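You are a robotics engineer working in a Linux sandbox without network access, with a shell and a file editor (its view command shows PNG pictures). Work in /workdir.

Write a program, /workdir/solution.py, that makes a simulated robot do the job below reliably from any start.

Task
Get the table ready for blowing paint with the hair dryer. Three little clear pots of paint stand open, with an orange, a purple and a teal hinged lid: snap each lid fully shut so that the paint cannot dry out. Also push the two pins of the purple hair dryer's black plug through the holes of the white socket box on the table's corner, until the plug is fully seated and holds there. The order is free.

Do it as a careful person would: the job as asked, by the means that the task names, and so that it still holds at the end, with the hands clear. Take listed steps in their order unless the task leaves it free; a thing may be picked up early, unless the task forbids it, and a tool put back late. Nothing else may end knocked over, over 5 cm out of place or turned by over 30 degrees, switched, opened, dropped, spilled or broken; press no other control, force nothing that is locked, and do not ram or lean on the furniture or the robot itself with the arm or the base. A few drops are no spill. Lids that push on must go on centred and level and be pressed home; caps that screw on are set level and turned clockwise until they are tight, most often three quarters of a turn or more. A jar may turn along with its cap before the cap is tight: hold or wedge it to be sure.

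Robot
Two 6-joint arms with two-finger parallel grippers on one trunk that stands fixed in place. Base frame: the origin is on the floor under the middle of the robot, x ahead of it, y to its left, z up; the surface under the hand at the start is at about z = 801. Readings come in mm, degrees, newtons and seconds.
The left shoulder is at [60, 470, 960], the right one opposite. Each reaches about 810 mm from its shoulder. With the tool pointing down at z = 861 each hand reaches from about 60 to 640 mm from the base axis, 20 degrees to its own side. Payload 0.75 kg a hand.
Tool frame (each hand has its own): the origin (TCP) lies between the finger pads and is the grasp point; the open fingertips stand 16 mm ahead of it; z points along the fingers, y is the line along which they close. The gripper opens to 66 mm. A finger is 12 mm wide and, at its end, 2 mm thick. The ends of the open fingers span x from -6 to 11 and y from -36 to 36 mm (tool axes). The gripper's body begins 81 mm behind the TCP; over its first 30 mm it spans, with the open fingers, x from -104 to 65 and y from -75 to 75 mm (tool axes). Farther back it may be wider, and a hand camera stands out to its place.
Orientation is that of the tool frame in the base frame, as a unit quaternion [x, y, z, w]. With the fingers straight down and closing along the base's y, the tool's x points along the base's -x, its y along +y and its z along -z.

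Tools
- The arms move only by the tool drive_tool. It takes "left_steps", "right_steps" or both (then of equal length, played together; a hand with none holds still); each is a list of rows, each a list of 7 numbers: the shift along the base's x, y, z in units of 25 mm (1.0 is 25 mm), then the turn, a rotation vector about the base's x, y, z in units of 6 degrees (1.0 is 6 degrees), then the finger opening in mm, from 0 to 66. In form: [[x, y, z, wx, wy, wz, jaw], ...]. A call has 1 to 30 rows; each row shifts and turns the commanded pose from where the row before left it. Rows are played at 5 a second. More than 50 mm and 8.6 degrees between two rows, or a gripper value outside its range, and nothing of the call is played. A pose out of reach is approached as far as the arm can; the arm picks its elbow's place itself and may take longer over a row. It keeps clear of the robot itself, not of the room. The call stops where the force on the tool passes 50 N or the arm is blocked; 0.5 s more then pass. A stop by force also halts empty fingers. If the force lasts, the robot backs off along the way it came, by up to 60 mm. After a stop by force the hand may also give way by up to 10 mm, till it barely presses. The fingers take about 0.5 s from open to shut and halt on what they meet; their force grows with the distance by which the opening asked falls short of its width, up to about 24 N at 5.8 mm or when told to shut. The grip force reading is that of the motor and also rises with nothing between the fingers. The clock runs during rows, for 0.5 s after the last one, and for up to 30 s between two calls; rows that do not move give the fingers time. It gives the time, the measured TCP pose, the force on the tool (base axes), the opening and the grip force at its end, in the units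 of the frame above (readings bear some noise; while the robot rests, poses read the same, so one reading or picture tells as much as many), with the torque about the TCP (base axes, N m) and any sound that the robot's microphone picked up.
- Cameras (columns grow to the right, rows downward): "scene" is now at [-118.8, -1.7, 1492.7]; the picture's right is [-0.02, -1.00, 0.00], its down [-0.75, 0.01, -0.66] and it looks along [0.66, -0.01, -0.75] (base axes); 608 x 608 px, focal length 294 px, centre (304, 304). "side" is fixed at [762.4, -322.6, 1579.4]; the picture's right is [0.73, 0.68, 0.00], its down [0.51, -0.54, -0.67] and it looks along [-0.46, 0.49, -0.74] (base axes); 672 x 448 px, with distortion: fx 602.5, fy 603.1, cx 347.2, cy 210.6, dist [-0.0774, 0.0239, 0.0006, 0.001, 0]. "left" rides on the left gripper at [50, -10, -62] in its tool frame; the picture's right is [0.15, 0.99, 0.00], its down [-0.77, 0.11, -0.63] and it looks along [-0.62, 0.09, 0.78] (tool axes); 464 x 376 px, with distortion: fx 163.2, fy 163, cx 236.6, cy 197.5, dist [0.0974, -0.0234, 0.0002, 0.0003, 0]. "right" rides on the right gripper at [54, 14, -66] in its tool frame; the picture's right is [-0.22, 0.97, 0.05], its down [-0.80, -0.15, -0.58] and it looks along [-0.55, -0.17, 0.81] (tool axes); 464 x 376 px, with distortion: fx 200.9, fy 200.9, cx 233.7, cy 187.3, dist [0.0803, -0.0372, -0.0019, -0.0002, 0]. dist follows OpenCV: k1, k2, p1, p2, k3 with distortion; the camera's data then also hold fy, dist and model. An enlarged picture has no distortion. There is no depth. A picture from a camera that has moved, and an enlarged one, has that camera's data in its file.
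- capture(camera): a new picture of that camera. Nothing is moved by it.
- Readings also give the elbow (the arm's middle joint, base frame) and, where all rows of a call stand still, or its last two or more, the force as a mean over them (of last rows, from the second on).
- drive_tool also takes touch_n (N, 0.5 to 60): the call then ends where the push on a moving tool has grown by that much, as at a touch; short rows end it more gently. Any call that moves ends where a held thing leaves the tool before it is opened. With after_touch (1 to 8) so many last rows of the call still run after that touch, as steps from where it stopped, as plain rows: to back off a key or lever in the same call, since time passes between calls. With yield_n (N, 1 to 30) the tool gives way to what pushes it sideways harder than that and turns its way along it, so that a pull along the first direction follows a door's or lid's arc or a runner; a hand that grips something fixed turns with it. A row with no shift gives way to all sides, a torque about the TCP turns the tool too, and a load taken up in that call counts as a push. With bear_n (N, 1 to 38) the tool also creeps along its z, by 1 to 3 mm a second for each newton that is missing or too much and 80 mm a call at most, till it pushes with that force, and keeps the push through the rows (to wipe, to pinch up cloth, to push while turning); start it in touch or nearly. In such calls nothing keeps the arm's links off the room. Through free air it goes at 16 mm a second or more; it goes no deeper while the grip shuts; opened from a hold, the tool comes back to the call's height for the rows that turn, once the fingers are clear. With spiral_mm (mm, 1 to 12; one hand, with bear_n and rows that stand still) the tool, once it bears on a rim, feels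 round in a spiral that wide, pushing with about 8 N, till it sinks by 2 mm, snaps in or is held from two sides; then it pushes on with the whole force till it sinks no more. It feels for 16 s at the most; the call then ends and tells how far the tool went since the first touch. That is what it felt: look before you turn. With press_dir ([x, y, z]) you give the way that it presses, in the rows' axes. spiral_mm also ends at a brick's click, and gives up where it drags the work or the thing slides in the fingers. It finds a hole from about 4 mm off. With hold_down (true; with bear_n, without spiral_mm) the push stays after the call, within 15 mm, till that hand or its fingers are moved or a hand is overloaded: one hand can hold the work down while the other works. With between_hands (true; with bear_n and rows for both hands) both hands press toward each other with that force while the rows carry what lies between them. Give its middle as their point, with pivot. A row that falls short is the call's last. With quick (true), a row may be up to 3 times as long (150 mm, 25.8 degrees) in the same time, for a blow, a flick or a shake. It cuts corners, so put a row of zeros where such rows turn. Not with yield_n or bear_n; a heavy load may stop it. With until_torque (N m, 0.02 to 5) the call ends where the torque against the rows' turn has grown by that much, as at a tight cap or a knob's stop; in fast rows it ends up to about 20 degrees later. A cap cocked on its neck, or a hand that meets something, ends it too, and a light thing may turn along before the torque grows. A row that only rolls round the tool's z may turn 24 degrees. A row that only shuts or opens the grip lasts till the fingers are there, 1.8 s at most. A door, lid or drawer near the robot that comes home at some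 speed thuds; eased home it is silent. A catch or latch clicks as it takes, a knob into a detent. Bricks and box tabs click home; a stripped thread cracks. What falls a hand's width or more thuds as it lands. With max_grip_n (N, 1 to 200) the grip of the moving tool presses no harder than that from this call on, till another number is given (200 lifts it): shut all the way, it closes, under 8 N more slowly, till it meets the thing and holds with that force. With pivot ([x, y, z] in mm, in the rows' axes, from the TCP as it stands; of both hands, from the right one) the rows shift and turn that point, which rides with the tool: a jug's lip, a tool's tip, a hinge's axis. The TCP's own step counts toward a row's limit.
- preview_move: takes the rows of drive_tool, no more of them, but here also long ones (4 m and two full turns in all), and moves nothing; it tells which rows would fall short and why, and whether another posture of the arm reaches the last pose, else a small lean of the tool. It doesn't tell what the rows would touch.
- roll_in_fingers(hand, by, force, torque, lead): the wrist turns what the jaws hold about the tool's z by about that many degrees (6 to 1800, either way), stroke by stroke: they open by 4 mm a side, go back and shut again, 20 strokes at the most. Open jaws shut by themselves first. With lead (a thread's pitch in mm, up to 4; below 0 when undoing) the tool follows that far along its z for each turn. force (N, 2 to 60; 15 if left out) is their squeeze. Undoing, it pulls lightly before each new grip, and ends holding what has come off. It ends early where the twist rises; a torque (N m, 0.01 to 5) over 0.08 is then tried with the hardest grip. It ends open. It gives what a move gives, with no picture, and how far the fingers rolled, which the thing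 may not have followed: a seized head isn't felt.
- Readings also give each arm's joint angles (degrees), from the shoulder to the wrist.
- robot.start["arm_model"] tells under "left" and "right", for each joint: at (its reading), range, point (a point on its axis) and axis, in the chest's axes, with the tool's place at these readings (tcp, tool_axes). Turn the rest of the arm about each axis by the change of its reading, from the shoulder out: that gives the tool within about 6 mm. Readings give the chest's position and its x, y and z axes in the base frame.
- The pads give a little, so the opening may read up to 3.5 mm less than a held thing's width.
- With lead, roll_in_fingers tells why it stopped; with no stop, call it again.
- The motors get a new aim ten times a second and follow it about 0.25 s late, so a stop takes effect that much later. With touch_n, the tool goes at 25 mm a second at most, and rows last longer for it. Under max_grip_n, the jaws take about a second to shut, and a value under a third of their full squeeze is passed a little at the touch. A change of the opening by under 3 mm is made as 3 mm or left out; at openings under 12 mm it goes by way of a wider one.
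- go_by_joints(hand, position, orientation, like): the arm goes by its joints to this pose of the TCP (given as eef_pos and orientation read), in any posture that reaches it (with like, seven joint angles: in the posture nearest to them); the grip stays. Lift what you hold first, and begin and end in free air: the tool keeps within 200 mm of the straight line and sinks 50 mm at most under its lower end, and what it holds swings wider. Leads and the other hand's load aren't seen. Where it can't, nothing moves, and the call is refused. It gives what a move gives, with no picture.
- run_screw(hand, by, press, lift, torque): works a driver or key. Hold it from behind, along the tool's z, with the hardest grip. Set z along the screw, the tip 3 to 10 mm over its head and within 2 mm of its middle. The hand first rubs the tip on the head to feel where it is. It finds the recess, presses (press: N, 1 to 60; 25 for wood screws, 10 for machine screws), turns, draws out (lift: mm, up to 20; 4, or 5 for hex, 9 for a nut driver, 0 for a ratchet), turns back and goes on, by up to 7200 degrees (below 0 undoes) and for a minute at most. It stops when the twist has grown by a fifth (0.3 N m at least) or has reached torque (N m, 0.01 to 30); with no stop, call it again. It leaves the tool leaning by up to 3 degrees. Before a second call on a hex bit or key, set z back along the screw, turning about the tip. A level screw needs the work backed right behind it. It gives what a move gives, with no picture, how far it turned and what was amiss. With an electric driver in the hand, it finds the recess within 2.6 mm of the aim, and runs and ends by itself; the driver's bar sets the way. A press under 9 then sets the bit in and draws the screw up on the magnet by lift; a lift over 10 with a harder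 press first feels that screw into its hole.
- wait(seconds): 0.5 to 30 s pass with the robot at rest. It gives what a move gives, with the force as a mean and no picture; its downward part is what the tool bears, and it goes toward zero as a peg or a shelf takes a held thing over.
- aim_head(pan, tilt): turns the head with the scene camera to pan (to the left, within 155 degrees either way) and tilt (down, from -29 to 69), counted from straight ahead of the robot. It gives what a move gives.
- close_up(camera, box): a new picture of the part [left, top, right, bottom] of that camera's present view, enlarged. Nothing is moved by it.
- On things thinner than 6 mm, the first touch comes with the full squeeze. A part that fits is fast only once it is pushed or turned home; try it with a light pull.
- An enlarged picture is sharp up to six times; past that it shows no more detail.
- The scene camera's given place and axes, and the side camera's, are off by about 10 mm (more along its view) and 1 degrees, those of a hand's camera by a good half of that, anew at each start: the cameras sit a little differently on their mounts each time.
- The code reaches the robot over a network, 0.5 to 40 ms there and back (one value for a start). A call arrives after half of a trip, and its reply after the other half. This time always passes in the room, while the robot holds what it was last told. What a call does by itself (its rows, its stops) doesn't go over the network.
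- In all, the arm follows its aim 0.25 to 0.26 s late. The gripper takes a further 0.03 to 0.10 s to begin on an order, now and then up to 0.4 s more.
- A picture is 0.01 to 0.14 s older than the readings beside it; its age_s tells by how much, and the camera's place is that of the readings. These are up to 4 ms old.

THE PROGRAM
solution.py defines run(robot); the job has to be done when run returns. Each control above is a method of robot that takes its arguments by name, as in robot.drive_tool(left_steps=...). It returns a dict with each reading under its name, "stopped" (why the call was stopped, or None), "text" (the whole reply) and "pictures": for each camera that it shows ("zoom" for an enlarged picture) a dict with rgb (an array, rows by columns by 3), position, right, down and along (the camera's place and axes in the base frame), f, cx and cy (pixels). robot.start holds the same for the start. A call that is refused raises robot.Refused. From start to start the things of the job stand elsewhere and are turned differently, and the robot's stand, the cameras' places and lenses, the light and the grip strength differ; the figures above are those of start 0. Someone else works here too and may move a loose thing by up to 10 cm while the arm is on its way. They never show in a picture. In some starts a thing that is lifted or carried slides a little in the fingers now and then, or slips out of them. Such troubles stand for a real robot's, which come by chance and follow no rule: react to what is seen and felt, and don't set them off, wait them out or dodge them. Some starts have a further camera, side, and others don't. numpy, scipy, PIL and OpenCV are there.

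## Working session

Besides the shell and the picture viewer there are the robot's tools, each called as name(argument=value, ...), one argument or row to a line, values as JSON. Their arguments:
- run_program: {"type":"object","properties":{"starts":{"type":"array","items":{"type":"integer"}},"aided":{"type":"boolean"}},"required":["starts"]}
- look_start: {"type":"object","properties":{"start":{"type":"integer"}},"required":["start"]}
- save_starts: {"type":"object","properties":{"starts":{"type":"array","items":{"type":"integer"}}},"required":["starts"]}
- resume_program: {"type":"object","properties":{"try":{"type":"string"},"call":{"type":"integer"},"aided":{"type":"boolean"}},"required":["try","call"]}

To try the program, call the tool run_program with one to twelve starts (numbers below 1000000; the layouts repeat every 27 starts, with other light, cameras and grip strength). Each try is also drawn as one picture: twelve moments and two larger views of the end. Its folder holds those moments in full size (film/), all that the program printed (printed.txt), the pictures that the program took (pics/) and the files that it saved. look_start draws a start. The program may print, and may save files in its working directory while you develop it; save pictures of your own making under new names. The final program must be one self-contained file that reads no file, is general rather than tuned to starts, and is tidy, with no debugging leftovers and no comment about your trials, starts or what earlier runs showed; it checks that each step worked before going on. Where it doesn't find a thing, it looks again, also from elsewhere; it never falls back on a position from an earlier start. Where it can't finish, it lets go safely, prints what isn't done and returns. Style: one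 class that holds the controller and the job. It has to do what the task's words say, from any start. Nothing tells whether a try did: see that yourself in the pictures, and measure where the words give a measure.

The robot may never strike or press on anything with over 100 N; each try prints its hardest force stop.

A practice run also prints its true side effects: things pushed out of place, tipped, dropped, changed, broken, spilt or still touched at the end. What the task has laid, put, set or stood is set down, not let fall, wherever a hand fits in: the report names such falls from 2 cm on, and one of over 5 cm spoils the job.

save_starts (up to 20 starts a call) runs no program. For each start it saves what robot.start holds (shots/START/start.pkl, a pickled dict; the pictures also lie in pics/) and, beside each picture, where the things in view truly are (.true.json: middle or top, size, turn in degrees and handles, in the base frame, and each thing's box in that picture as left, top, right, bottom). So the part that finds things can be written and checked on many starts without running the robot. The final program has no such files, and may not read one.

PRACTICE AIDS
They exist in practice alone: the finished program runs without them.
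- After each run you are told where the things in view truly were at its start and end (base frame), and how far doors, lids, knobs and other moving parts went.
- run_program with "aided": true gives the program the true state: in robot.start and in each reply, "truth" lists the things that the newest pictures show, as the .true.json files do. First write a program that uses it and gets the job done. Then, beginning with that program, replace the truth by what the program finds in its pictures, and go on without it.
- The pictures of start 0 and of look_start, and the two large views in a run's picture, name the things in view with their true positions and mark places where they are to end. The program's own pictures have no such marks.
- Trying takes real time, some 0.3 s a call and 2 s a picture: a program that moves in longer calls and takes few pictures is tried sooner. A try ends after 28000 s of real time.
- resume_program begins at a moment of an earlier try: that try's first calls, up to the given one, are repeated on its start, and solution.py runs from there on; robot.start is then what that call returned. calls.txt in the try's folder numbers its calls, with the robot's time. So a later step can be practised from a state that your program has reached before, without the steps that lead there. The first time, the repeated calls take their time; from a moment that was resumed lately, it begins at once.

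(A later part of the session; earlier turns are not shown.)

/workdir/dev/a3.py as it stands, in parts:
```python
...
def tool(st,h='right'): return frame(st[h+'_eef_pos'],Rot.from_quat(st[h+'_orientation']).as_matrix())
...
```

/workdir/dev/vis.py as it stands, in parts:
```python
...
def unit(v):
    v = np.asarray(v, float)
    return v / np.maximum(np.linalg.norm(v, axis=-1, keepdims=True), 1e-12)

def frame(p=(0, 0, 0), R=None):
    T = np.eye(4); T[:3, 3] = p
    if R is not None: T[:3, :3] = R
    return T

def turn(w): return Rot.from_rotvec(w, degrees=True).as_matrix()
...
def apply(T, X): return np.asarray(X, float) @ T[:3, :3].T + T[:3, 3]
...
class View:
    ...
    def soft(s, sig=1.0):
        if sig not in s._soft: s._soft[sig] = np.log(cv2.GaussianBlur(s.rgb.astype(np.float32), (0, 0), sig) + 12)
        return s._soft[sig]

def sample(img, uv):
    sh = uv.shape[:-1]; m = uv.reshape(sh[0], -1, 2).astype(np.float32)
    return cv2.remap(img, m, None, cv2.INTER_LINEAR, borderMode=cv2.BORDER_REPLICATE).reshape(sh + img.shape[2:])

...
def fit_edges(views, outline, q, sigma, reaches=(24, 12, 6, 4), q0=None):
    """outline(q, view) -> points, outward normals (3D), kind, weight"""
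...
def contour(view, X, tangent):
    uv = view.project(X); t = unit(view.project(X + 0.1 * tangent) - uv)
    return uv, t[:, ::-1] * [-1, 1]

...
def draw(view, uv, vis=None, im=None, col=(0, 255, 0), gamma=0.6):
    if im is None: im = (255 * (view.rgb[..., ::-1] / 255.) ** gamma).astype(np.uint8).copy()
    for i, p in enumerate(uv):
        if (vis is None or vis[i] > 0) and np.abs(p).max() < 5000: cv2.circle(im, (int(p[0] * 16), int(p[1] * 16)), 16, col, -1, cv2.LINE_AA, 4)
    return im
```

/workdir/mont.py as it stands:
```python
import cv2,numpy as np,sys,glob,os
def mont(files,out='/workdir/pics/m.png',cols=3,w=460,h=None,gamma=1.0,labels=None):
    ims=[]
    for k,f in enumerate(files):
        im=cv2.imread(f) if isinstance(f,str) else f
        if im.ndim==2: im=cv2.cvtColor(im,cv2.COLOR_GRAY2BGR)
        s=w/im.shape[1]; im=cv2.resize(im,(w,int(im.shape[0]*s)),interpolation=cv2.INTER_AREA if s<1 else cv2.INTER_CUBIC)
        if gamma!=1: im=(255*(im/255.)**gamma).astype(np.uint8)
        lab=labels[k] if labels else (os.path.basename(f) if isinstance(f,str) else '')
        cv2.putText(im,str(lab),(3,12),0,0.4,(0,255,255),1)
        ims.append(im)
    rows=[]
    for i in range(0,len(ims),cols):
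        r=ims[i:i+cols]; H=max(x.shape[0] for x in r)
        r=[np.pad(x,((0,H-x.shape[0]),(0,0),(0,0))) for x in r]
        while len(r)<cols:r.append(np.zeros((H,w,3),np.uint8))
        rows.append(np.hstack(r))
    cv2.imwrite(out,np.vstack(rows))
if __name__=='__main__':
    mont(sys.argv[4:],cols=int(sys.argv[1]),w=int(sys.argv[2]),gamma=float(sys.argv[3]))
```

run_program(
  starts=[1,2,3,4,8,11],
  aided=true,
)

```text
start 1: the program ran to its end; ended at 57 s after 45 calls; force stops 0; side effects: none; picture: runs/006_start1/film.png
truly, at the start (base frame, mm): orange pot lid middle [461.0, 102.0, 869.0], turned to 100.0 degrees (shut 0.0, open 130.0); purple pot lid middle [620.0, 180.0, 870.0], turned to 90.0 degrees (shut 0.0, open 130.0); teal pot lid middle [439.0, 236.0, 870.0], turned to 89.9 degrees (shut 0.0, open 130.0); hair dryer plug middle [446.0, -298.0, 822.0], turned 130.0 degrees; table socket middle [372.0, -262.0, 834.0], turned 87.0 degrees; bottle cap middle [437.0, 358.0, 949.0], turned 75.0 degrees; timer dial middle [420.0, 66.0, 848.0], turned to 0.0 degrees (shut 0.0, open 355.0); kitchen timer middle [420.0, 66.0, 817.0], turned 92.0 degrees; red paint bottle middle [437.0, 358.0, 877.0], turned 75.0 degrees; bottle cap middle [425.0, 510.0, 949.0], turned 82.0 degrees; hair dryer middle [641.0, -46.0, 824.0], turned 95.0 degrees; teal-lidded pot middle [466.0, 228.0, 820.0], turned 74.0 degrees; orange-lidded pot middle [494.0, 102.0, 820.0], turned 90.0 degrees; yellow paint bottle middle [425.0, 510.0, 877.0], turned 82.0 degrees; hair dryer switch middle [663.0, -98.0, 849.0], slid to -0.0 (shut 0.0, open 16.0); hair dryer cord middle [612.0, -234.0, 805.0]
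truly, at the end (base frame, mm): orange pot lid middle [461.0, 102.0, 869.0], turned to 100.0 degrees (shut 0.0, open 130.0); purple pot lid middle [620.0, 180.0, 870.0], turned to 90.0 degrees (shut 0.0, open 130.0); teal pot lid middle [439.0, 236.0, 870.0], turned to 89.9 degrees (shut 0.0, open 130.0); hair dryer plug middle [446.0, -298.0, 822.0], turned 130.0 degrees; table socket middle [372.0, -262.0, 834.0], turned 87.0 degrees; purple-lidded pot middle [636.0, 157.0, 820.0], turned 35.0 degrees; teal-lidded pot middle [466.0, 228.0, 820.0], turned 74.0 degrees; bottle cap middle [437.0, 358.0, 949.0], turned 75.0 degrees; red paint bottle middle [437.0, 358.0, 877.0], turned 75.0 degrees; orange-lidded pot middle [494.0, 102.0, 820.0], turned 90.0 degrees; timer dial middle [420.0, 66.0, 848.0], turned to 0.0 degrees (shut 0.0, open 355.0); kitchen timer middle [420.0, 66.0, 817.0], turned 92.0 degrees; tall clear cup middle [843.0, 140.0, 860.0], turned 97.0 degrees; bottle cap middle [425.0, 510.0, 949.0], turned 82.0 degrees; yellow paint bottle middle [425.0, 510.0, 877.0], turned 82.0 degrees; wet canvas middle [812.0, 445.0, 817.0], turned 97.0 degrees
truly, parts that move: orange pot lid turns from 0 (shut) to 130 (open) degrees: 100 at the start, 100 to 100 on the way, 100 at the end; purple pot lid turns from 0 (shut) to 130 (open) degrees: 90 at the start, 90 to 90 on the way, 90 at the end; teal pot lid turns from 0 (shut) to 130 (open) degrees: 89.9 at the start, 89.9 to 89.9 on the way, 89.9 at the end; timer dial turns from 0 (shut) to 355 (open) degrees: 0 at the start, 0 to 0 on the way, 0 at the end; hair dryer switch slides from 0 (shut) to 16 (open) mm: -0 at the start, -0 to -0 on the way, -0 at the end

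start 2: the program ran to its end; ended at 57 s after 45 calls; force stops 0; side effects: none; picture: runs/006_start2/film.png
truly, at the start (base frame, mm): orange pot lid middle [476.0, 16.0, 875.0], turned to 91.6 degrees (shut 0.0, open 130.0); purple pot lid middle [605.0, 241.0, 875.0], turned to 100.0 degrees (shut 0.0, open 130.0); teal pot lid middle [458.0, 169.0, 875.0], turned to 91.8 degrees (shut 0.0, open 130.0); hair dryer plug middle [388.0, -146.0, 827.0], turned -148.0 degrees; table socket middle [380.0, -230.0, 839.0], turned 87.0 degrees; timer dial middle [405.0, 44.0, 853.0], turned to 0.0 degrees (shut 0.0, open 355.0); kitchen timer middle [405.0, 44.0, 823.0], turned 156.0 degrees; orange-lidded pot middle [499.0, 34.0, 826.0], turned 127.0 degrees; hair dryer middle [647.0, -13.0, 829.0], turned 95.0 degrees; teal-lidded pot middle [472.0, 143.0, 826.0], turned 28.0 degrees; bottle cap middle [462.0, 456.0, 954.0], turned 126.0 degrees; hair dryer cord middle [603.0, -163.0, 811.0]; bottle cap middle [400.0, 509.0, 954.0], turned 122.0 degrees; hair dryer switch middle [670.0, -65.0, 854.0], slid to -0.0 (shut 0.0, open 16.0); red paint bottle middle [462.0, 456.0, 882.0], turned 126.0 degrees; yellow paint bottle middle [400.0, 509.0, 882.0], turned 122.0 degrees
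truly, at the end (base frame, mm): orange pot lid middle [476.0, 16.0, 875.0], turned to 91.6 degrees (shut 0.0, open 130.0); purple pot lid middle [605.0, 241.0, 875.0], turned to 100.0 degrees (shut 0.0, open 130.0); teal pot lid middle [458.0, 169.0, 875.0], turned to 91.8 degrees (shut 0.0, open 130.0); hair dryer plug middle [388.0, -146.0, 827.0], turned -148.0 degrees; table socket middle [380.0, -230.0, 839.0], turned 87.0 degrees; purple-lidded pot middle [626.0, 216.0, 826.0], turned 40.0 degrees; bottle cap middle [462.0, 456.0, 954.0], turned 126.0 degrees; red paint bottle middle [462.0, 456.0, 882.0], turned 126.0 degrees; teal-lidded pot middle [472.0, 143.0, 826.0], turned 28.0 degrees; bottle cap middle [400.0, 509.0, 954.0], turned 122.0 degrees; yellow paint bottle middle [400.0, 509.0, 882.0], turned 122.0 degrees; orange-lidded pot middle [499.0, 34.0, 826.0], turned 127.0 degrees; timer dial middle [405.0, 44.0, 853.0], turned to 0.0 degrees (shut 0.0, open 355.0); kitchen timer middle [405.0, 44.0, 823.0], turned 156.0 degrees; bottle cap middle [442.0, 607.0, 954.0], turned 62.0 degrees; wet canvas middle [798.0, 495.0, 823.0], turned 109.0 degrees
truly, parts that move: orange pot lid turns from 0 (shut) to 130 (open) degrees: 91.6 at the start, 91.6 to 91.6 on the way, 91.6 at the end; purple pot lid turns from 0 (shut) to 130 (open) degrees: 100 at the start, 100 to 100 on the way, 100 at the end; teal pot lid turns from 0 (shut) to 130 (open) degrees: 91.8 at the start, 91.8 to 91.8 on the way, 91.8 at the end; timer dial turns from 0 (shut) to 355 (open) degrees: 0 at the start, 0 to 0 on the way, 0 at the end; hair dryer switch slides from 0 (shut) to 16 (open) mm: -0 at the start, -0 to -0 on the way, -0 at the end

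start 3: the program ran to its end; ended at 57 s after 45 calls; force stops 0; side effects: none; picture: runs/006_start3/film.png
truly, at the start (base frame, mm): orange pot lid middle [412.0, 159.0, 868.0], turned to 103.9 degrees (shut 0.0, open 130.0); purple pot lid middle [553.0, 302.0, 868.0], turned to 96.1 degrees (shut 0.0, open 130.0); teal pot lid middle [421.0, 247.0, 868.0], turned to 100.0 degrees (shut 0.0, open 130.0); hair dryer plug middle [564.0, -90.0, 820.0], turned -84.0 degrees; table socket middle [394.0, -156.0, 833.0], turned 96.0 degrees; bottle cap middle [308.0, 499.0, 947.0], turned 144.0 degrees; timer dial middle [400.0, 105.0, 847.0], turned to 0.0 degrees (shut 0.0, open 355.0); kitchen timer middle [400.0, 105.0, 816.0], turned 120.0 degrees; red paint bottle middle [308.0, 499.0, 875.0], turned 144.0 degrees; orange-lidded pot middle [433.0, 187.0, 819.0], turned 143.0 degrees; teal-lidded pot middle [450.0, 263.0, 819.0], turned 118.0 degrees; bottle cap middle [309.0, 634.0, 947.0], turned 111.0 degrees; purple-lidded pot middle [570.0, 329.0, 819.0], turned 148.0 degrees; hair dryer middle [623.0, 102.0, 823.0], turned 104.0 degrees; yellow paint bottle middle [309.0, 634.0, 875.0], turned 111.0 degrees; bottle cap middle [390.0, 724.0, 947.0], turned 105.0 degrees
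truly, at the end (base frame, mm): orange pot lid middle [412.0, 159.0, 868.0], turned to 103.9 degrees (shut 0.0, open 130.0); purple pot lid middle [553.0, 302.0, 868.0], turned to 96.1 degrees (shut 0.0, open 130.0); teal pot lid middle [421.0, 247.0, 868.0], turned to 100.0 degrees (shut 0.0, open 130.0); hair dryer plug middle [564.0, -90.0, 820.0], turned -84.0 degrees; table socket middle [394.0, -156.0, 833.0], turned 96.0 degrees; purple-lidded pot middle [570.0, 329.0, 819.0], turned 148.0 degrees; teal-lidded pot middle [450.0, 263.0, 819.0], turned 118.0 degrees; orange-lidded pot middle [433.0, 187.0, 819.0], turned 143.0 degrees; tall clear cup middle [777.0, 248.0, 853.0], turned 67.0 degrees; bottle cap middle [308.0, 499.0, 947.0], turned 144.0 degrees; red paint bottle middle [308.0, 499.0, 875.0], turned 144.0 degrees; timer dial middle [400.0, 105.0, 847.0], turned to 0.0 degrees (shut 0.0, open 355.0); hair dryer middle [623.0, 102.0, 823.0], turned 104.0 degrees; kitchen timer middle [400.0, 105.0, 816.0], turned 120.0 degrees; hair dryer switch middle [653.0, 54.0, 847.0], slid to -0.0 (shut 0.0, open 16.0); wet canvas middle [678.0, 614.0, 816.0], turned 126.0 degrees
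truly, parts that move: orange pot lid turns from 0 (shut) to 130 (open) degrees: 103.9 at the start, 103.9 to 103.9 on the way, 103.9 at the end; purple pot lid turns from 0 (shut) to 130 (open) degrees: 96.1 at the start, 96.1 to 96.1 on the way, 96.1 at the end; teal pot lid turns from 0 (shut) to 130 (open) degrees: 100 at the start, 100 to 100 on the way, 100 at the end; timer dial turns from 0 (shut) to 355 (open) degrees: 0 at the start, 0 to 0 on the way, 0 at the end; hair dryer switch slides from 0 (shut) to 16 (open) mm: -0 at the start, -0 to -0 on the way, -0 at the end

start 4: the program ran to its end; ended at 58 s after 45 calls; force stops 0; side effects: none; picture: runs/006_start4/film.png
truly, at the start (base frame, mm): orange pot lid middle [415.0, 149.0, 864.0], turned to 93.9 degrees (shut 0.0, open 130.0); purple pot lid middle [479.0, 191.0, 863.0], turned to 103.5 degrees (shut 0.0, open 130.0); teal pot lid middle [323.0, 307.0, 864.0], turned to 100.0 degrees (shut 0.0, open 130.0); hair dryer plug middle [540.0, -211.0, 816.0], turned -76.0 degrees; table socket middle [385.0, -192.0, 829.0], turned 97.0 degrees; timer dial middle [360.0, 76.0, 843.0], turned to 0.0 degrees (shut 0.0, open 355.0); kitchen timer middle [360.0, 76.0, 812.0], turned 141.0 degrees; pouring medium pump middle [541.0, 413.0, 994.0], slid to -0.0 (shut 0.0, open 18.0); bottle cap middle [293.0, 489.0, 943.0], turned 97.0 degrees; orange-lidded pot middle [436.0, 127.0, 815.0], turned 43.0 degrees; teal-lidded pot middle [346.0, 284.0, 815.0], turned 44.0 degrees; purple-lidded pot middle [494.0, 222.0, 815.0], turned 154.0 degrees; red paint bottle middle [293.0, 489.0, 871.0], turned 97.0 degrees; hair dryer middle [613.0, 67.0, 818.0], turned 105.0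 degrees; bottle cap middle [295.0, 579.0, 943.0], turned 105.0 degrees; pouring medium bottle middle [553.0, 429.0, 882.0], turned -36.0 degrees
truly, at the end (base frame, mm): orange pot lid middle [415.0, 149.0, 864.0], turned to 93.9 degrees (shut 0.0, open 130.0); purple pot lid middle [479.0, 191.0, 863.0], turned to 103.5 degrees (shut 0.0, open 130.0); teal pot lid middle [323.0, 307.0, 864.0], turned to 100.0 degrees (shut 0.0, open 130.0); hair dryer plug middle [540.0, -211.0, 816.0], turned -76.0 degrees; table socket middle [385.0, -192.0, 829.0], turned 97.0 degrees; purple-lidded pot middle [494.0, 222.0, 815.0], turned 154.0 degrees; orange-lidded pot middle [436.0, 127.0, 815.0], turned 43.0 degrees; pouring medium pump middle [541.0, 413.0, 994.0], slid to -0.0 (shut 0.0, open 18.0); teal-lidded pot middle [346.0, 284.0, 815.0], turned 44.0 degrees; timer dial middle [360.0, 76.0, 843.0], turned to 0.0 degrees (shut 0.0, open 355.0); kitchen timer middle [360.0, 76.0, 812.0], turned 141.0 degrees; pouring medium bottle middle [553.0, 429.0, 882.0], turned -36.0 degrees; hair dryer middle [613.0, 67.0, 818.0], turned 105.0 degrees; hair dryer switch middle [643.0, 19.0, 843.0], slid to -0.0 (shut 0.0, open 16.0); bottle cap middle [293.0, 489.0, 943.0], turned 97.0 degrees; red paint bottle middle [293.0, 489.0, 871.0], turned 97.0 degrees
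truly, parts that move: orange pot lid turns from 0 (shut) to 130 (open) degrees: 93.9 at the start, 93.9 to 93.9 on the way, 93.9 at the end; purple pot lid turns from 0 (shut) to 130 (open) degrees: 103.5 at the start, 103.5 to 103.5 on the way, 103.5 at the end; teal pot lid turns from 0 (shut) to 130 (open) degrees: 100 at the start, 100 to 100 on the way, 100 at the end; timer dial turns from 0 (shut) to 355 (open) degrees: 0 at the start, 0 to 0 on the way, 0 at the end; pouring medium pump slides from 0 (shut) to 18 (open) mm: -0 at the start, -0 to -0 on the way, -0 at the end; hair dryer switch slides from 0 (shut) to 16 (open) mm: -0 at the start, -0 to -0 on the way, -0 at the end

start 8: the program ran to its end; ended at 56 s after 45 calls; force stops 0; side effects: none; picture: runs/006_start8/film.png
truly, at the start (base frame, mm): orange pot lid middle [424.0, 85.0, 859.0], turned to 104.7 degrees (shut 0.0, open 130.0); purple pot lid middle [620.0, 146.0, 860.0], turned to 93.0 degrees (shut 0.0, open 130.0); teal pot lid middle [419.0, 170.0, 858.0], turned to 108.7 degrees (shut 0.0, open 130.0); hair dryer plug middle [457.0, -142.0, 812.0], turned 135.0 degrees; table socket middle [387.0, -284.0, 825.0], turned 88.0 degrees; bottle cap middle [419.0, 337.0, 939.0], turned 30.0 degrees; bottle cap middle [414.0, 420.0, 939.0], turned 128.0 degrees; red paint bottle middle [419.0, 337.0, 867.0], turned 30.0 degrees; timer dial middle [416.0, 0.0, 838.0], turned to 0.0 degrees (shut 0.0, open 355.0); kitchen timer middle [416.0, 0.0, 808.0], turned 75.0 degrees; teal-lidded pot middle [454.0, 181.0, 811.0], turned 108.0 degrees; yellow paint bottle middle [414.0, 420.0, 867.0], turned 128.0 degrees; pouring medium pump middle [597.0,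 393.0, 990.0], slid to -0.0 (shut 0.0, open 18.0); orange-lidded pot middle [459.0, 78.0, 811.0], turned 79.0 degrees; hair dryer middle [651.0, -62.0, 814.0], turned 96.0 degrees; bottle cap middle [490.0, 519.0, 939.0], turned 80.0 degrees
truly, at the end (base frame, mm): orange pot lid middle [424.0, 85.0, 859.0], turned to 104.7 degrees (shut 0.0, open 130.0); purple pot lid middle [620.0, 146.0, 860.0], turned to 93.0 degrees (shut 0.0, open 130.0); teal pot lid middle [419.0, 170.0, 858.0], turned to 108.7 degrees (shut 0.0, open 130.0); hair dryer plug middle [457.0, -142.0, 812.0], turned 135.0 degrees; table socket middle [387.0, -284.0, 825.0], turned 88.0 degrees; purple-lidded pot middle [643.0, 165.0, 811.0], turned 130.0 degrees; teal-lidded pot middle [454.0, 181.0, 811.0], turned 108.0 degrees; bottle cap middle [419.0, 337.0, 939.0], turned 30.0 degrees; pouring medium pump middle [597.0, 393.0, 990.0], slid to -0.0 (shut 0.0, open 18.0); pouring medium bottle middle [615.0, 386.0, 878.0], turned -112.0 degrees; orange-lidded pot middle [459.0, 78.0, 811.0], turned 79.0 degrees; red paint bottle middle [419.0, 337.0, 867.0], turned 30.0 degrees; bottle cap middle [414.0, 420.0, 939.0], turned 128.0 degrees; timer dial middle [416.0, 0.0, 838.0], turned to 0.0 degrees (shut 0.0, open 355.0); yellow paint bottle middle [414.0, 420.0, 867.0], turned 128.0 degrees; kitchen timer middle [416.0, 0.0, 808.0], turned 75.0 degrees
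truly, parts that move: orange pot lid turns from 0 (shut) to 130 (open) degrees: 104.7 at the start, 104.7 to 104.7 on the way, 104.7 at the end; purple pot lid turns from 0 (shut) to 130 (open) degrees: 93 at the start, 93 to 93 on the way, 93 at the end; teal pot lid turns from 0 (shut) to 130 (open) degrees: 108.7 at the start, 108.7 to 108.7 on the way, 108.7 at the end; timer dial turns from 0 (shut) to 355 (open) degrees: 0 at the start, 0 to 0 on the way, 0 at the end; pouring medium pump slides from 0 (shut) to 18 (open) mm: -0 at the start, -0 to -0 on the way, -0 at the end; hair dryer switch slides from 0 (shut) to 16 (open) mm: -0 at the start, -0 to -0 on the way, -0 at the end

start 11: the program ran to its end; ended at 57 s after 45 calls; force stops 0; side effects: none; picture: runs/006_start11/film.png
truly, at the start (base frame, mm): orange pot lid middle [513.0, 118.0, 862.0], turned to 100.0 degrees (shut 0.0, open 130.0); purple pot lid middle [585.0, 138.0, 862.0], turned to 100.0 degrees (shut 0.0, open 130.0); teal pot lid middle [493.0, 204.0, 862.0], turned to 100.0 degrees (shut 0.0, open 130.0); hair dryer plug middle [338.0, -59.0, 814.0], turned 139.0 degrees; table socket middle [366.0, -220.0, 827.0], turned 87.0 degrees; bottle cap middle [450.0, 414.0, 941.0], turned 55.0 degrees; red paint bottle middle [450.0, 414.0, 869.0], turned 55.0 degrees; timer dial middle [403.0, 92.0, 840.0], turned to 0.0 degrees (shut 0.0, open 355.0); kitchen timer middle [403.0, 92.0, 810.0], turned 136.0 degrees; bottle cap middle [405.0, 555.0, 941.0], turned 93.0 degrees; teal-lidded pot middle [526.0, 208.0, 813.0], turned 97.0 degrees; orange-lidded pot middle [542.0, 134.0, 813.0], turned 118.0 degrees; yellow paint bottle middle [405.0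, 555.0, 869.0], turned 93.0 degrees; hair dryer middle [634.0, -5.0, 816.0], turned 95.0 degrees; hair dryer cord middle [581.0, -131.0, 797.0]; purple-lidded pot middle [611.0, 159.0, 813.0], turned 129.0 degrees
truly, at the end (base frame, mm): orange pot lid middle [513.0, 118.0, 862.0], turned to 100.0 degrees (shut 0.0, open 130.0); purple pot lid middle [585.0, 138.0, 862.0], turned to 100.0 degrees (shut 0.0, open 130.0); teal pot lid middle [493.0, 204.0, 862.0], turned to 100.0 degrees (shut 0.0, open 130.0); hair dryer plug middle [338.0, -59.0, 814.0], turned 139.0 degrees; table socket middle [366.0, -220.0, 827.0], turned 87.0 degrees; teal-lidded pot middle [526.0, 208.0, 813.0], turned 97.0 degrees; orange-lidded pot middle [542.0, 134.0, 813.0], turned 118.0 degrees; purple-lidded pot middle [611.0, 159.0, 813.0], turned 129.0 degrees; timer dial middle [403.0, 92.0, 840.0], turned to 0.0 degrees (shut 0.0, open 355.0); kitchen timer middle [403.0, 92.0, 810.0], turned 136.0 degrees; bottle cap middle [450.0, 414.0, 941.0], turned 55.0 degrees; red paint bottle middle [450.0, 414.0, 869.0], turned 55.0 degrees; hair dryer middle [634.0, -5.0, 816.0], turned 95.0 degrees; tall clear cup middle [785.0, 146.0, 851.0], turned 83.0 degrees; hair dryer switch middle [656.0, -57.0, 841.0], slid to -0.0 (shut 0.0, open 16.0); hair dryer cord middle [581.0, -131.0, 797.0]
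truly, parts that move: orange pot lid turns from 0 (shut) to 130 (open) degrees: 100 at the start, 100 to 100 on the way, 100 at the end; purple pot lid turns from 0 (shut) to 130 (open) degrees: 100 at the start, 100 to 100 on the way, 100 at the end; teal pot lid turns from 0 (shut) to 130 (open) degrees: 100 at the start, 100 to 100 on the way, 100 at the end; timer dial turns from 0 (shut) to 355 (open) degrees: 0 at the start, 0 to 0 on the way, 0 at the end; hair dryer switch slides from 0 (shut) to 16 (open) mm: -0 at the start, -0 to -0 on the way, -0 at the end
```

```bash
cd /workdir; cat > dev/ld.py <<'E'
import sys,pickle,glob; sys.path[:0]=['/workdir','/workdir/dev']
import numpy as np, cv2
from mont import mont
np.set_printoptions(precision=2,suppress=True,linewidth=200)
def runs(pat): return sorted(glob.glob(f'/workdir/runs/{pat}'),key=lambda s:(s.split('/')[-1][:3],int(s.split('start')[-1].split('_')[0])))
def load(r): return pickle.load(open(r+'/log.pkl','rb'))
def bgr(e): return e['pic']['rgb'][...,::-1].copy()
if __name__=='__main__':
    pat,tags,cols,w,g=sys.argv[1:6]; ims=[];lab=[]
    for r in runs(pat):
        for i,e in enumerate(load(r)):
            if e['tag'] in tags.split(','): ims.append(bgr(e)); lab.append(r.split('start')[-1]+' '+str(i))
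    mont(ims,cols=int(cols),w=int(w),gamma=float(g),labels=lab)
E
python3 dev/ld.py '006_start[123]' fing 4 400 0.55; cp pics/m.png pics/m1.png; python3 dev/ld.py '006*' wide 3 520 0.8
```

```text
(no output)
```

View /workdir/pics/m1.png

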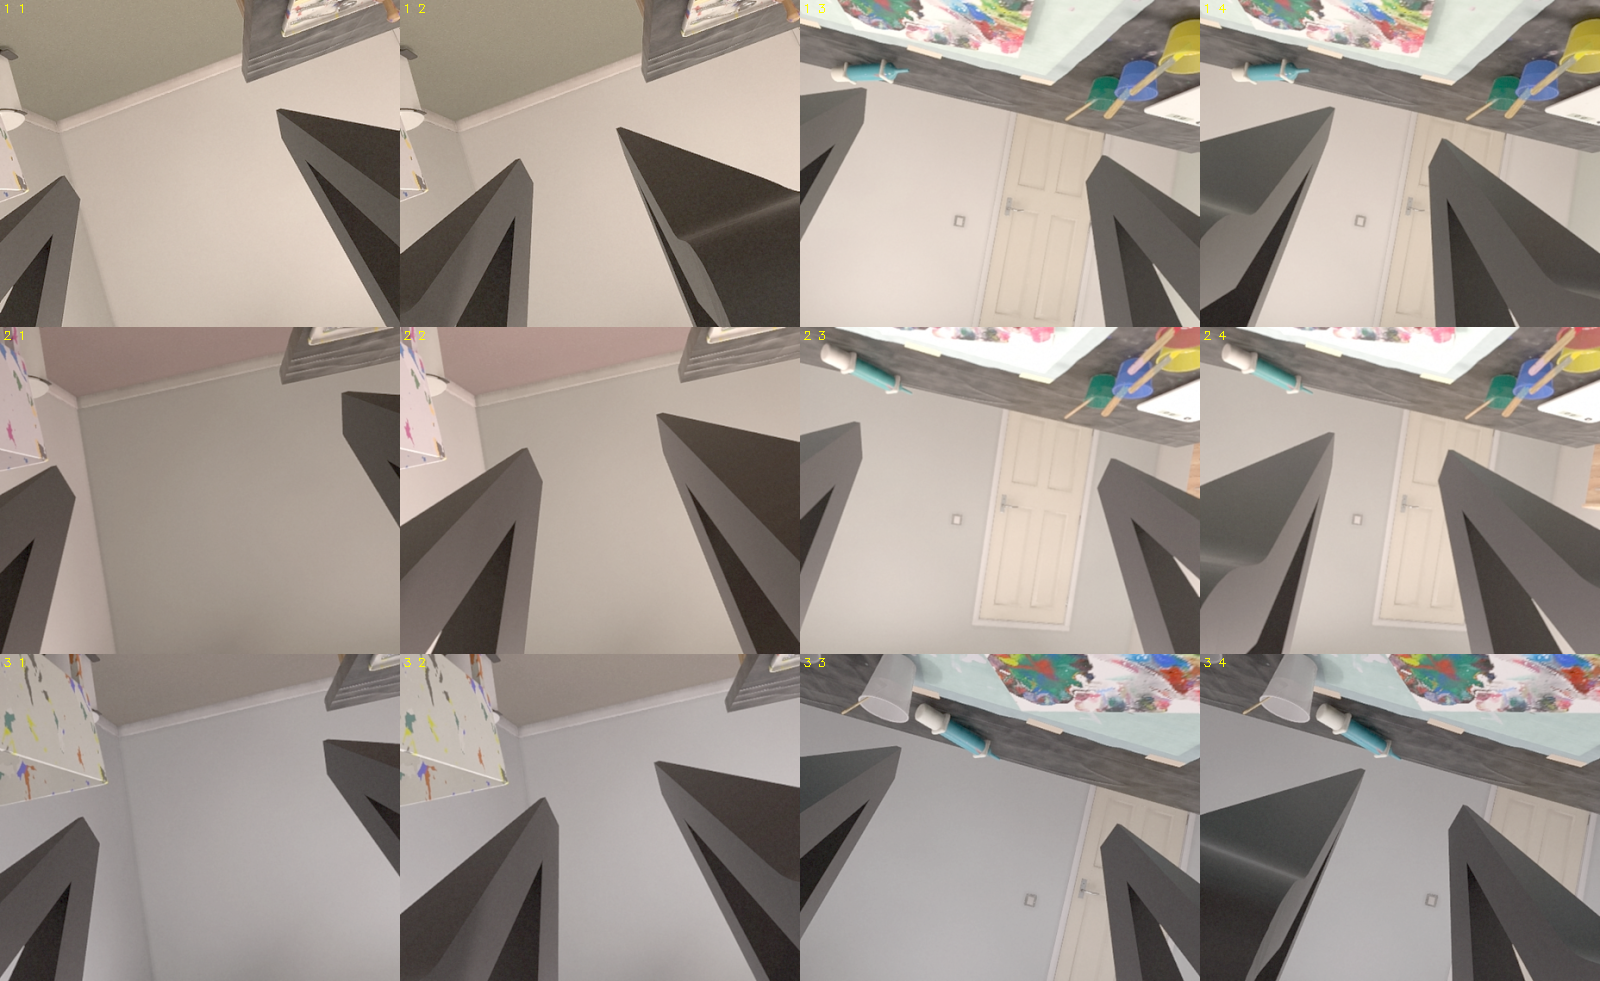

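View /workdir/pics/m.png

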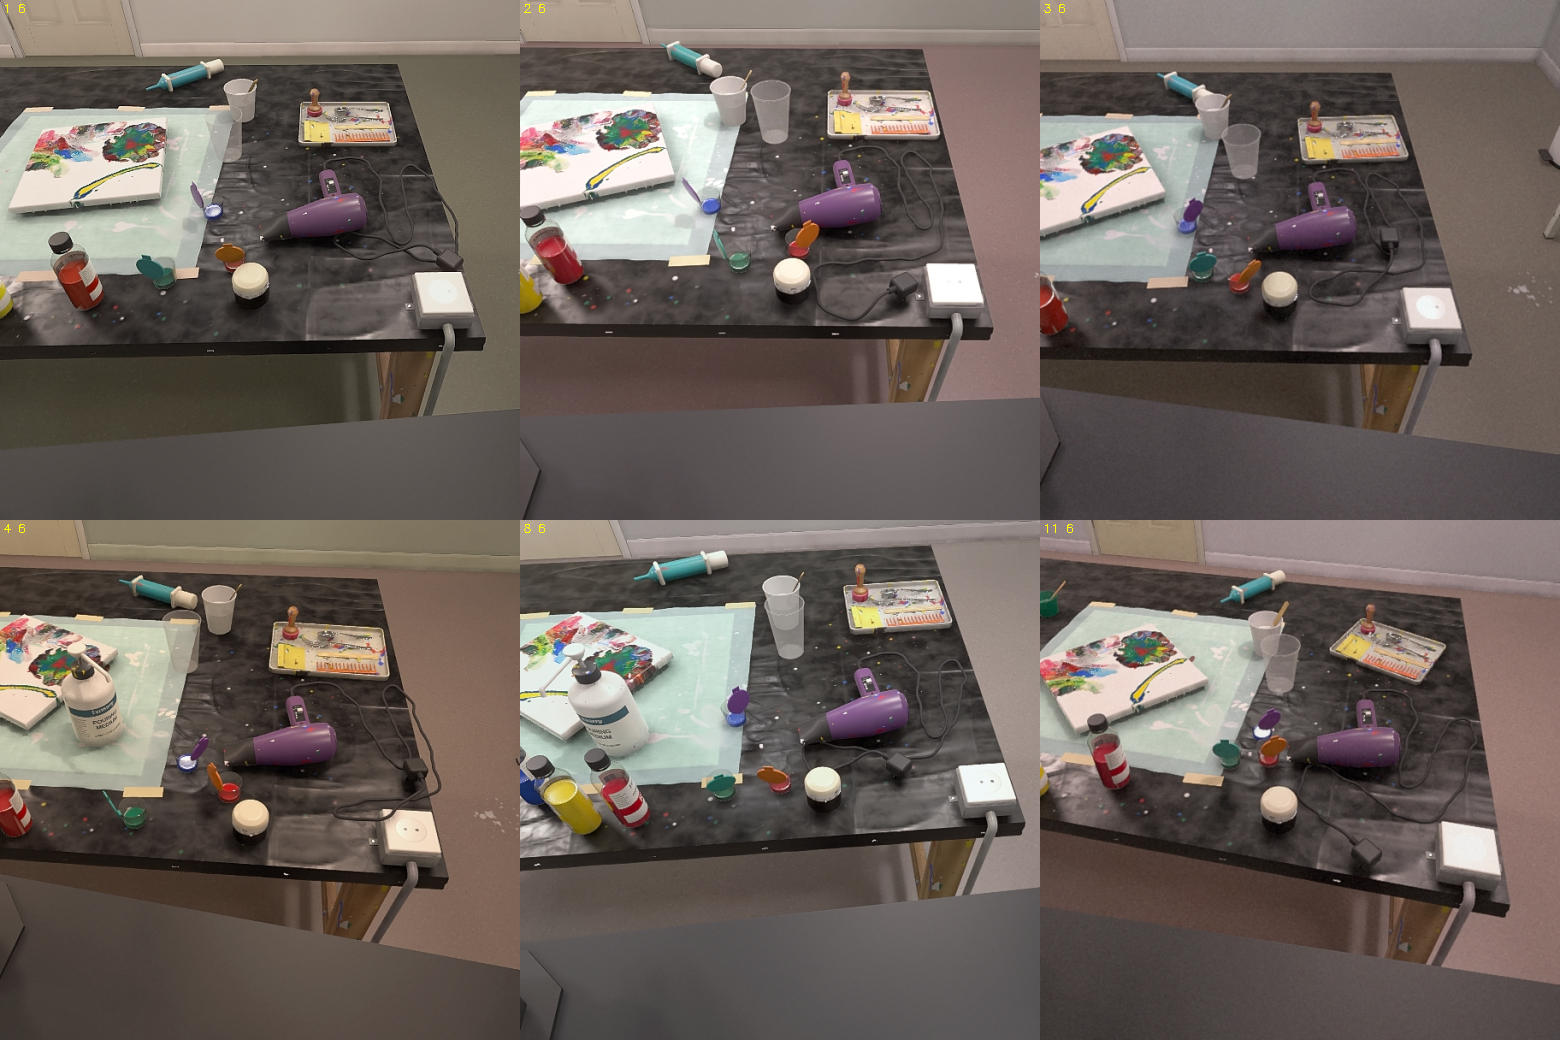

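```bash
cd /workdir; cat > dev/a4.py <<'E'
from ld import *; from vis import *; from a3 import tool
SH=np.array([4.,-4,1.0,0.25,0.35,0.25,0.0,0.,0.])
def fing_outline(T,v,w,sh=SH):
    xa,xb,th,sa,ta,sb,tb,dw,dz=sh; X=[];Tn=[]
    for s in (1,-1):
        y=w/2+dw
        a=np.array([xa,y+th,16]); b=np.array([xa,y,16]); c=np.array([xb,y,16+dz])
        for p,q,n in ((a+18*np.array([sa,ta,-1]),a,16),(b,c,10),(c,c+28*np.array([-sb,tb,-1]),16)):
            X.append((p+np.linspace(.1,.9,n)[:,None]*(q-p))*[1,s,1]); Tn.append(np.tile(unit(q-p)*[1,s,1]*s,(n,1)))
    X=np.concatenate(X);Tn=np.concatenate(Tn)
    return *contour(v,apply(T,X),Tn@T[:3,:3].T),np.full(len(X),RISE),np.ones(len(X))
def calib(es,h,sh=SH,free=0):
    vs=[]
    for e in es:
        v=View(e['pic']); v.T=inv(tool(e['st'],h))@v.T; v.w=e['st'][h+'_opening']; vs.append(v)
    best=(-9,)
    G=[v.soft(3).mean(-1) for v in vs]
    import itertools
    g=np.arange(-12,12.1,2)
    for d in itertools.product(g,g,g):
        s=0
        for v,gi in zip(vs[:1],G):
            uv,n,_,_=fing_outline(frame(d),v,v.w,sh); s+=np.clip(sample(gi,uv+7*n)-sample(gi,uv-7*n),-1,1).mean()
        if s>best[0]: best=(s,d)
    def f(q,v):
        T=frame(q[:3])@frame(v.eye)@frame(R=turn(q[3:6]))@frame(-v.eye)
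        return fing_outline(T,v,v.w,q[6:])
    q,sc,C=fit_edges(vs,f,[*best[1],0,0,0,*sh],[5]*3+[.5]*3+list(np.array([1,1e-3,.5,.1,.1,.1,.03,.5,.3])*max(free,1e-3)),(24,16,8,4,3),q0=[0]*6+list(sh))
    return q,sc,[draw(v,*f(q,v)[::3]) for v in vs],np.sqrt(np.diag(C))
if __name__=='__main__':
    sh=np.array(eval(sys.argv[1])); Q=[];ims=[]
    for r in runs('006*'):
        L=load(r)
        for h in ('right','left'):
            q,sc,im,sd=calib([e for e in L if e['tag']=='fing' and e['cam']==h],h,sh,float(sys.argv[2])); print(r[-3:],h[0],'%.2f'%sc,q); Q.append(q); ims+=im
    print(np.median(Q,0).round(3).tolist(),np.mean(Q,0)[:6],sd); mont(ims[:8],cols=4,w=350)
E
cd dev; python3 a4.py "[4.,-4,1.0,0.25,0.35,0.25,0.0,0.,0.]" 1
```

```text
rt1 r 0.94 [-5.82 -7.96  7.71  0.87  0.03 -0.17  5.74 -4.    1.33  0.22  0.4   0.32  0.08  0.11  0.01]
rt1 l 0.95 [-0.96 -4.75  2.11 -0.14  0.03  0.27  5.72 -4.    1.39  0.23  0.42  0.31  0.08  0.11 -0.03]
rt2 r 0.93 [11.23  2.38 -8.92 -0.06  0.14  0.36  5.79 -4.    1.37  0.22  0.42  0.33  0.09 -0.04 -0.02]
rt2 l 0.94 [ 2.61 -3.6   1.18 -0.23  0.1  -0.11  5.74 -4.    1.35  0.21  0.41  0.32  0.08  0.01 -0.  ]
rt3 r 0.96 [ 0.83  2.42  0.29  0.44  0.06 -0.09  5.76 -4.    1.27  0.23  0.39  0.31  0.08  0.02 -0.  ]
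rt3 l 0.92 [-3.9   2.58  5.88 -0.41  0.02 -0.03  5.71 -4.    1.37  0.23  0.41  0.3   0.07  0.05 -0.02]
rt4 r 0.89 [ 9.8   4.45 -5.48 -0.22  0.16 -0.45  5.85 -4.    1.2   0.22  0.39  0.34  0.09  0.05 -0.01]
rt4 l 0.92 [-1.13 -1.79  8.66 -0.83  0.11 -0.64  5.76 -4.    1.59  0.2   0.44  0.33  0.08  0.16 -0.01]
rt8 r 0.93 [-4.37 -2.09  7.78 -0.23  0.07 -0.18  5.61 -4.    1.4   0.22  0.41  0.31  0.08  0.24  0.02]
rt8 l 0.81 [ 8.2  -3.28 -8.43 -1.08  0.06 -0.55  5.96 -4.    1.56  0.21  0.41  0.29  0.07  0.12 -0.04]
t11 r 0.85 [ 9.91 -1.94 -1.21  0.05  0.16 -0.57  5.81 -4.    0.77  0.23  0.3   0.31  0.07  0.05 -0.01]
t11 l 0.92 [ 2.56 -0.7   8.2   0.15  0.16  0.24  5.73 -4.    1.3   0.21  0.41  0.32  0.08  0.14  0.01]
[1.695, -1.864, 1.647, -0.179, 0.085, -0.139, 5.748, -4.0, 1.358, 0.221, 0.409, 0.316, 0.078, 0.081, -0.011] [ 2.41 -1.19  1.48 -0.14  0.09 -0.16] [0.79 0.51 0.67 0.27 0.49 0.17 0.35 0.   0.45 0.03 0.06 0.03 0.01 0.14 0.28]
```

View /workdir/pics/m.png

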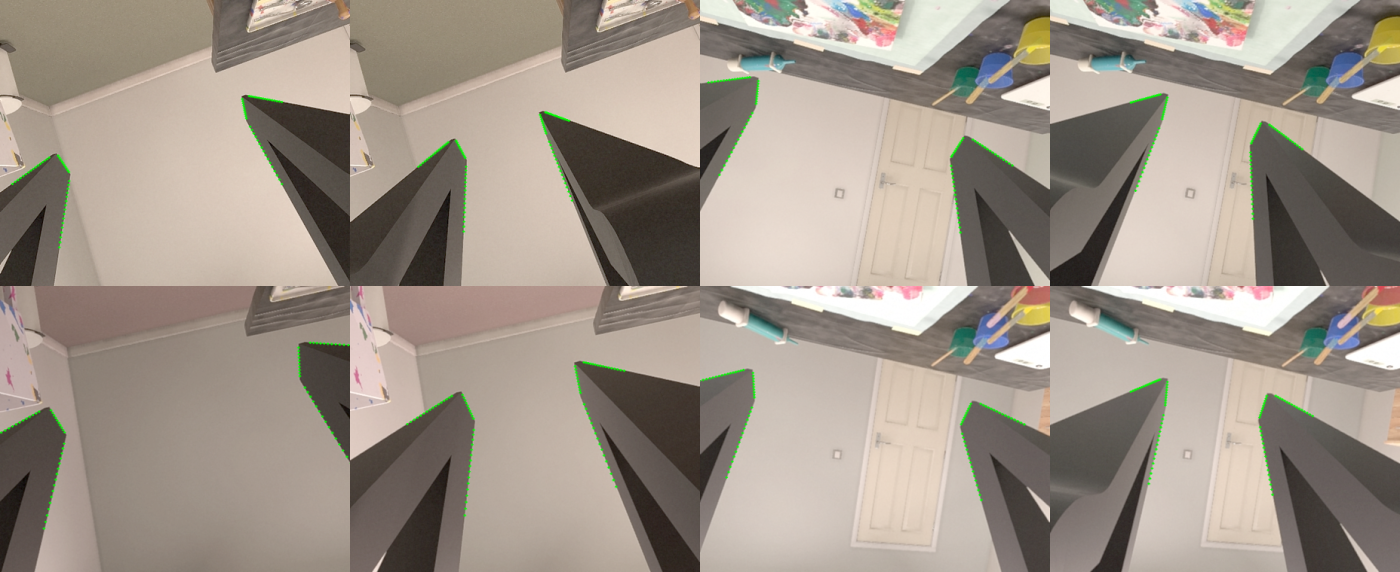

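```bash
cd /workdir; python3 dev/ld.py '006*' plug 6 260 0.6; cp pics/m.png pics/m1.png; python3 dev/ld.py '006_start[1248]' teal,orange,purple 6 260 0.8
```

```text
(no output)
```

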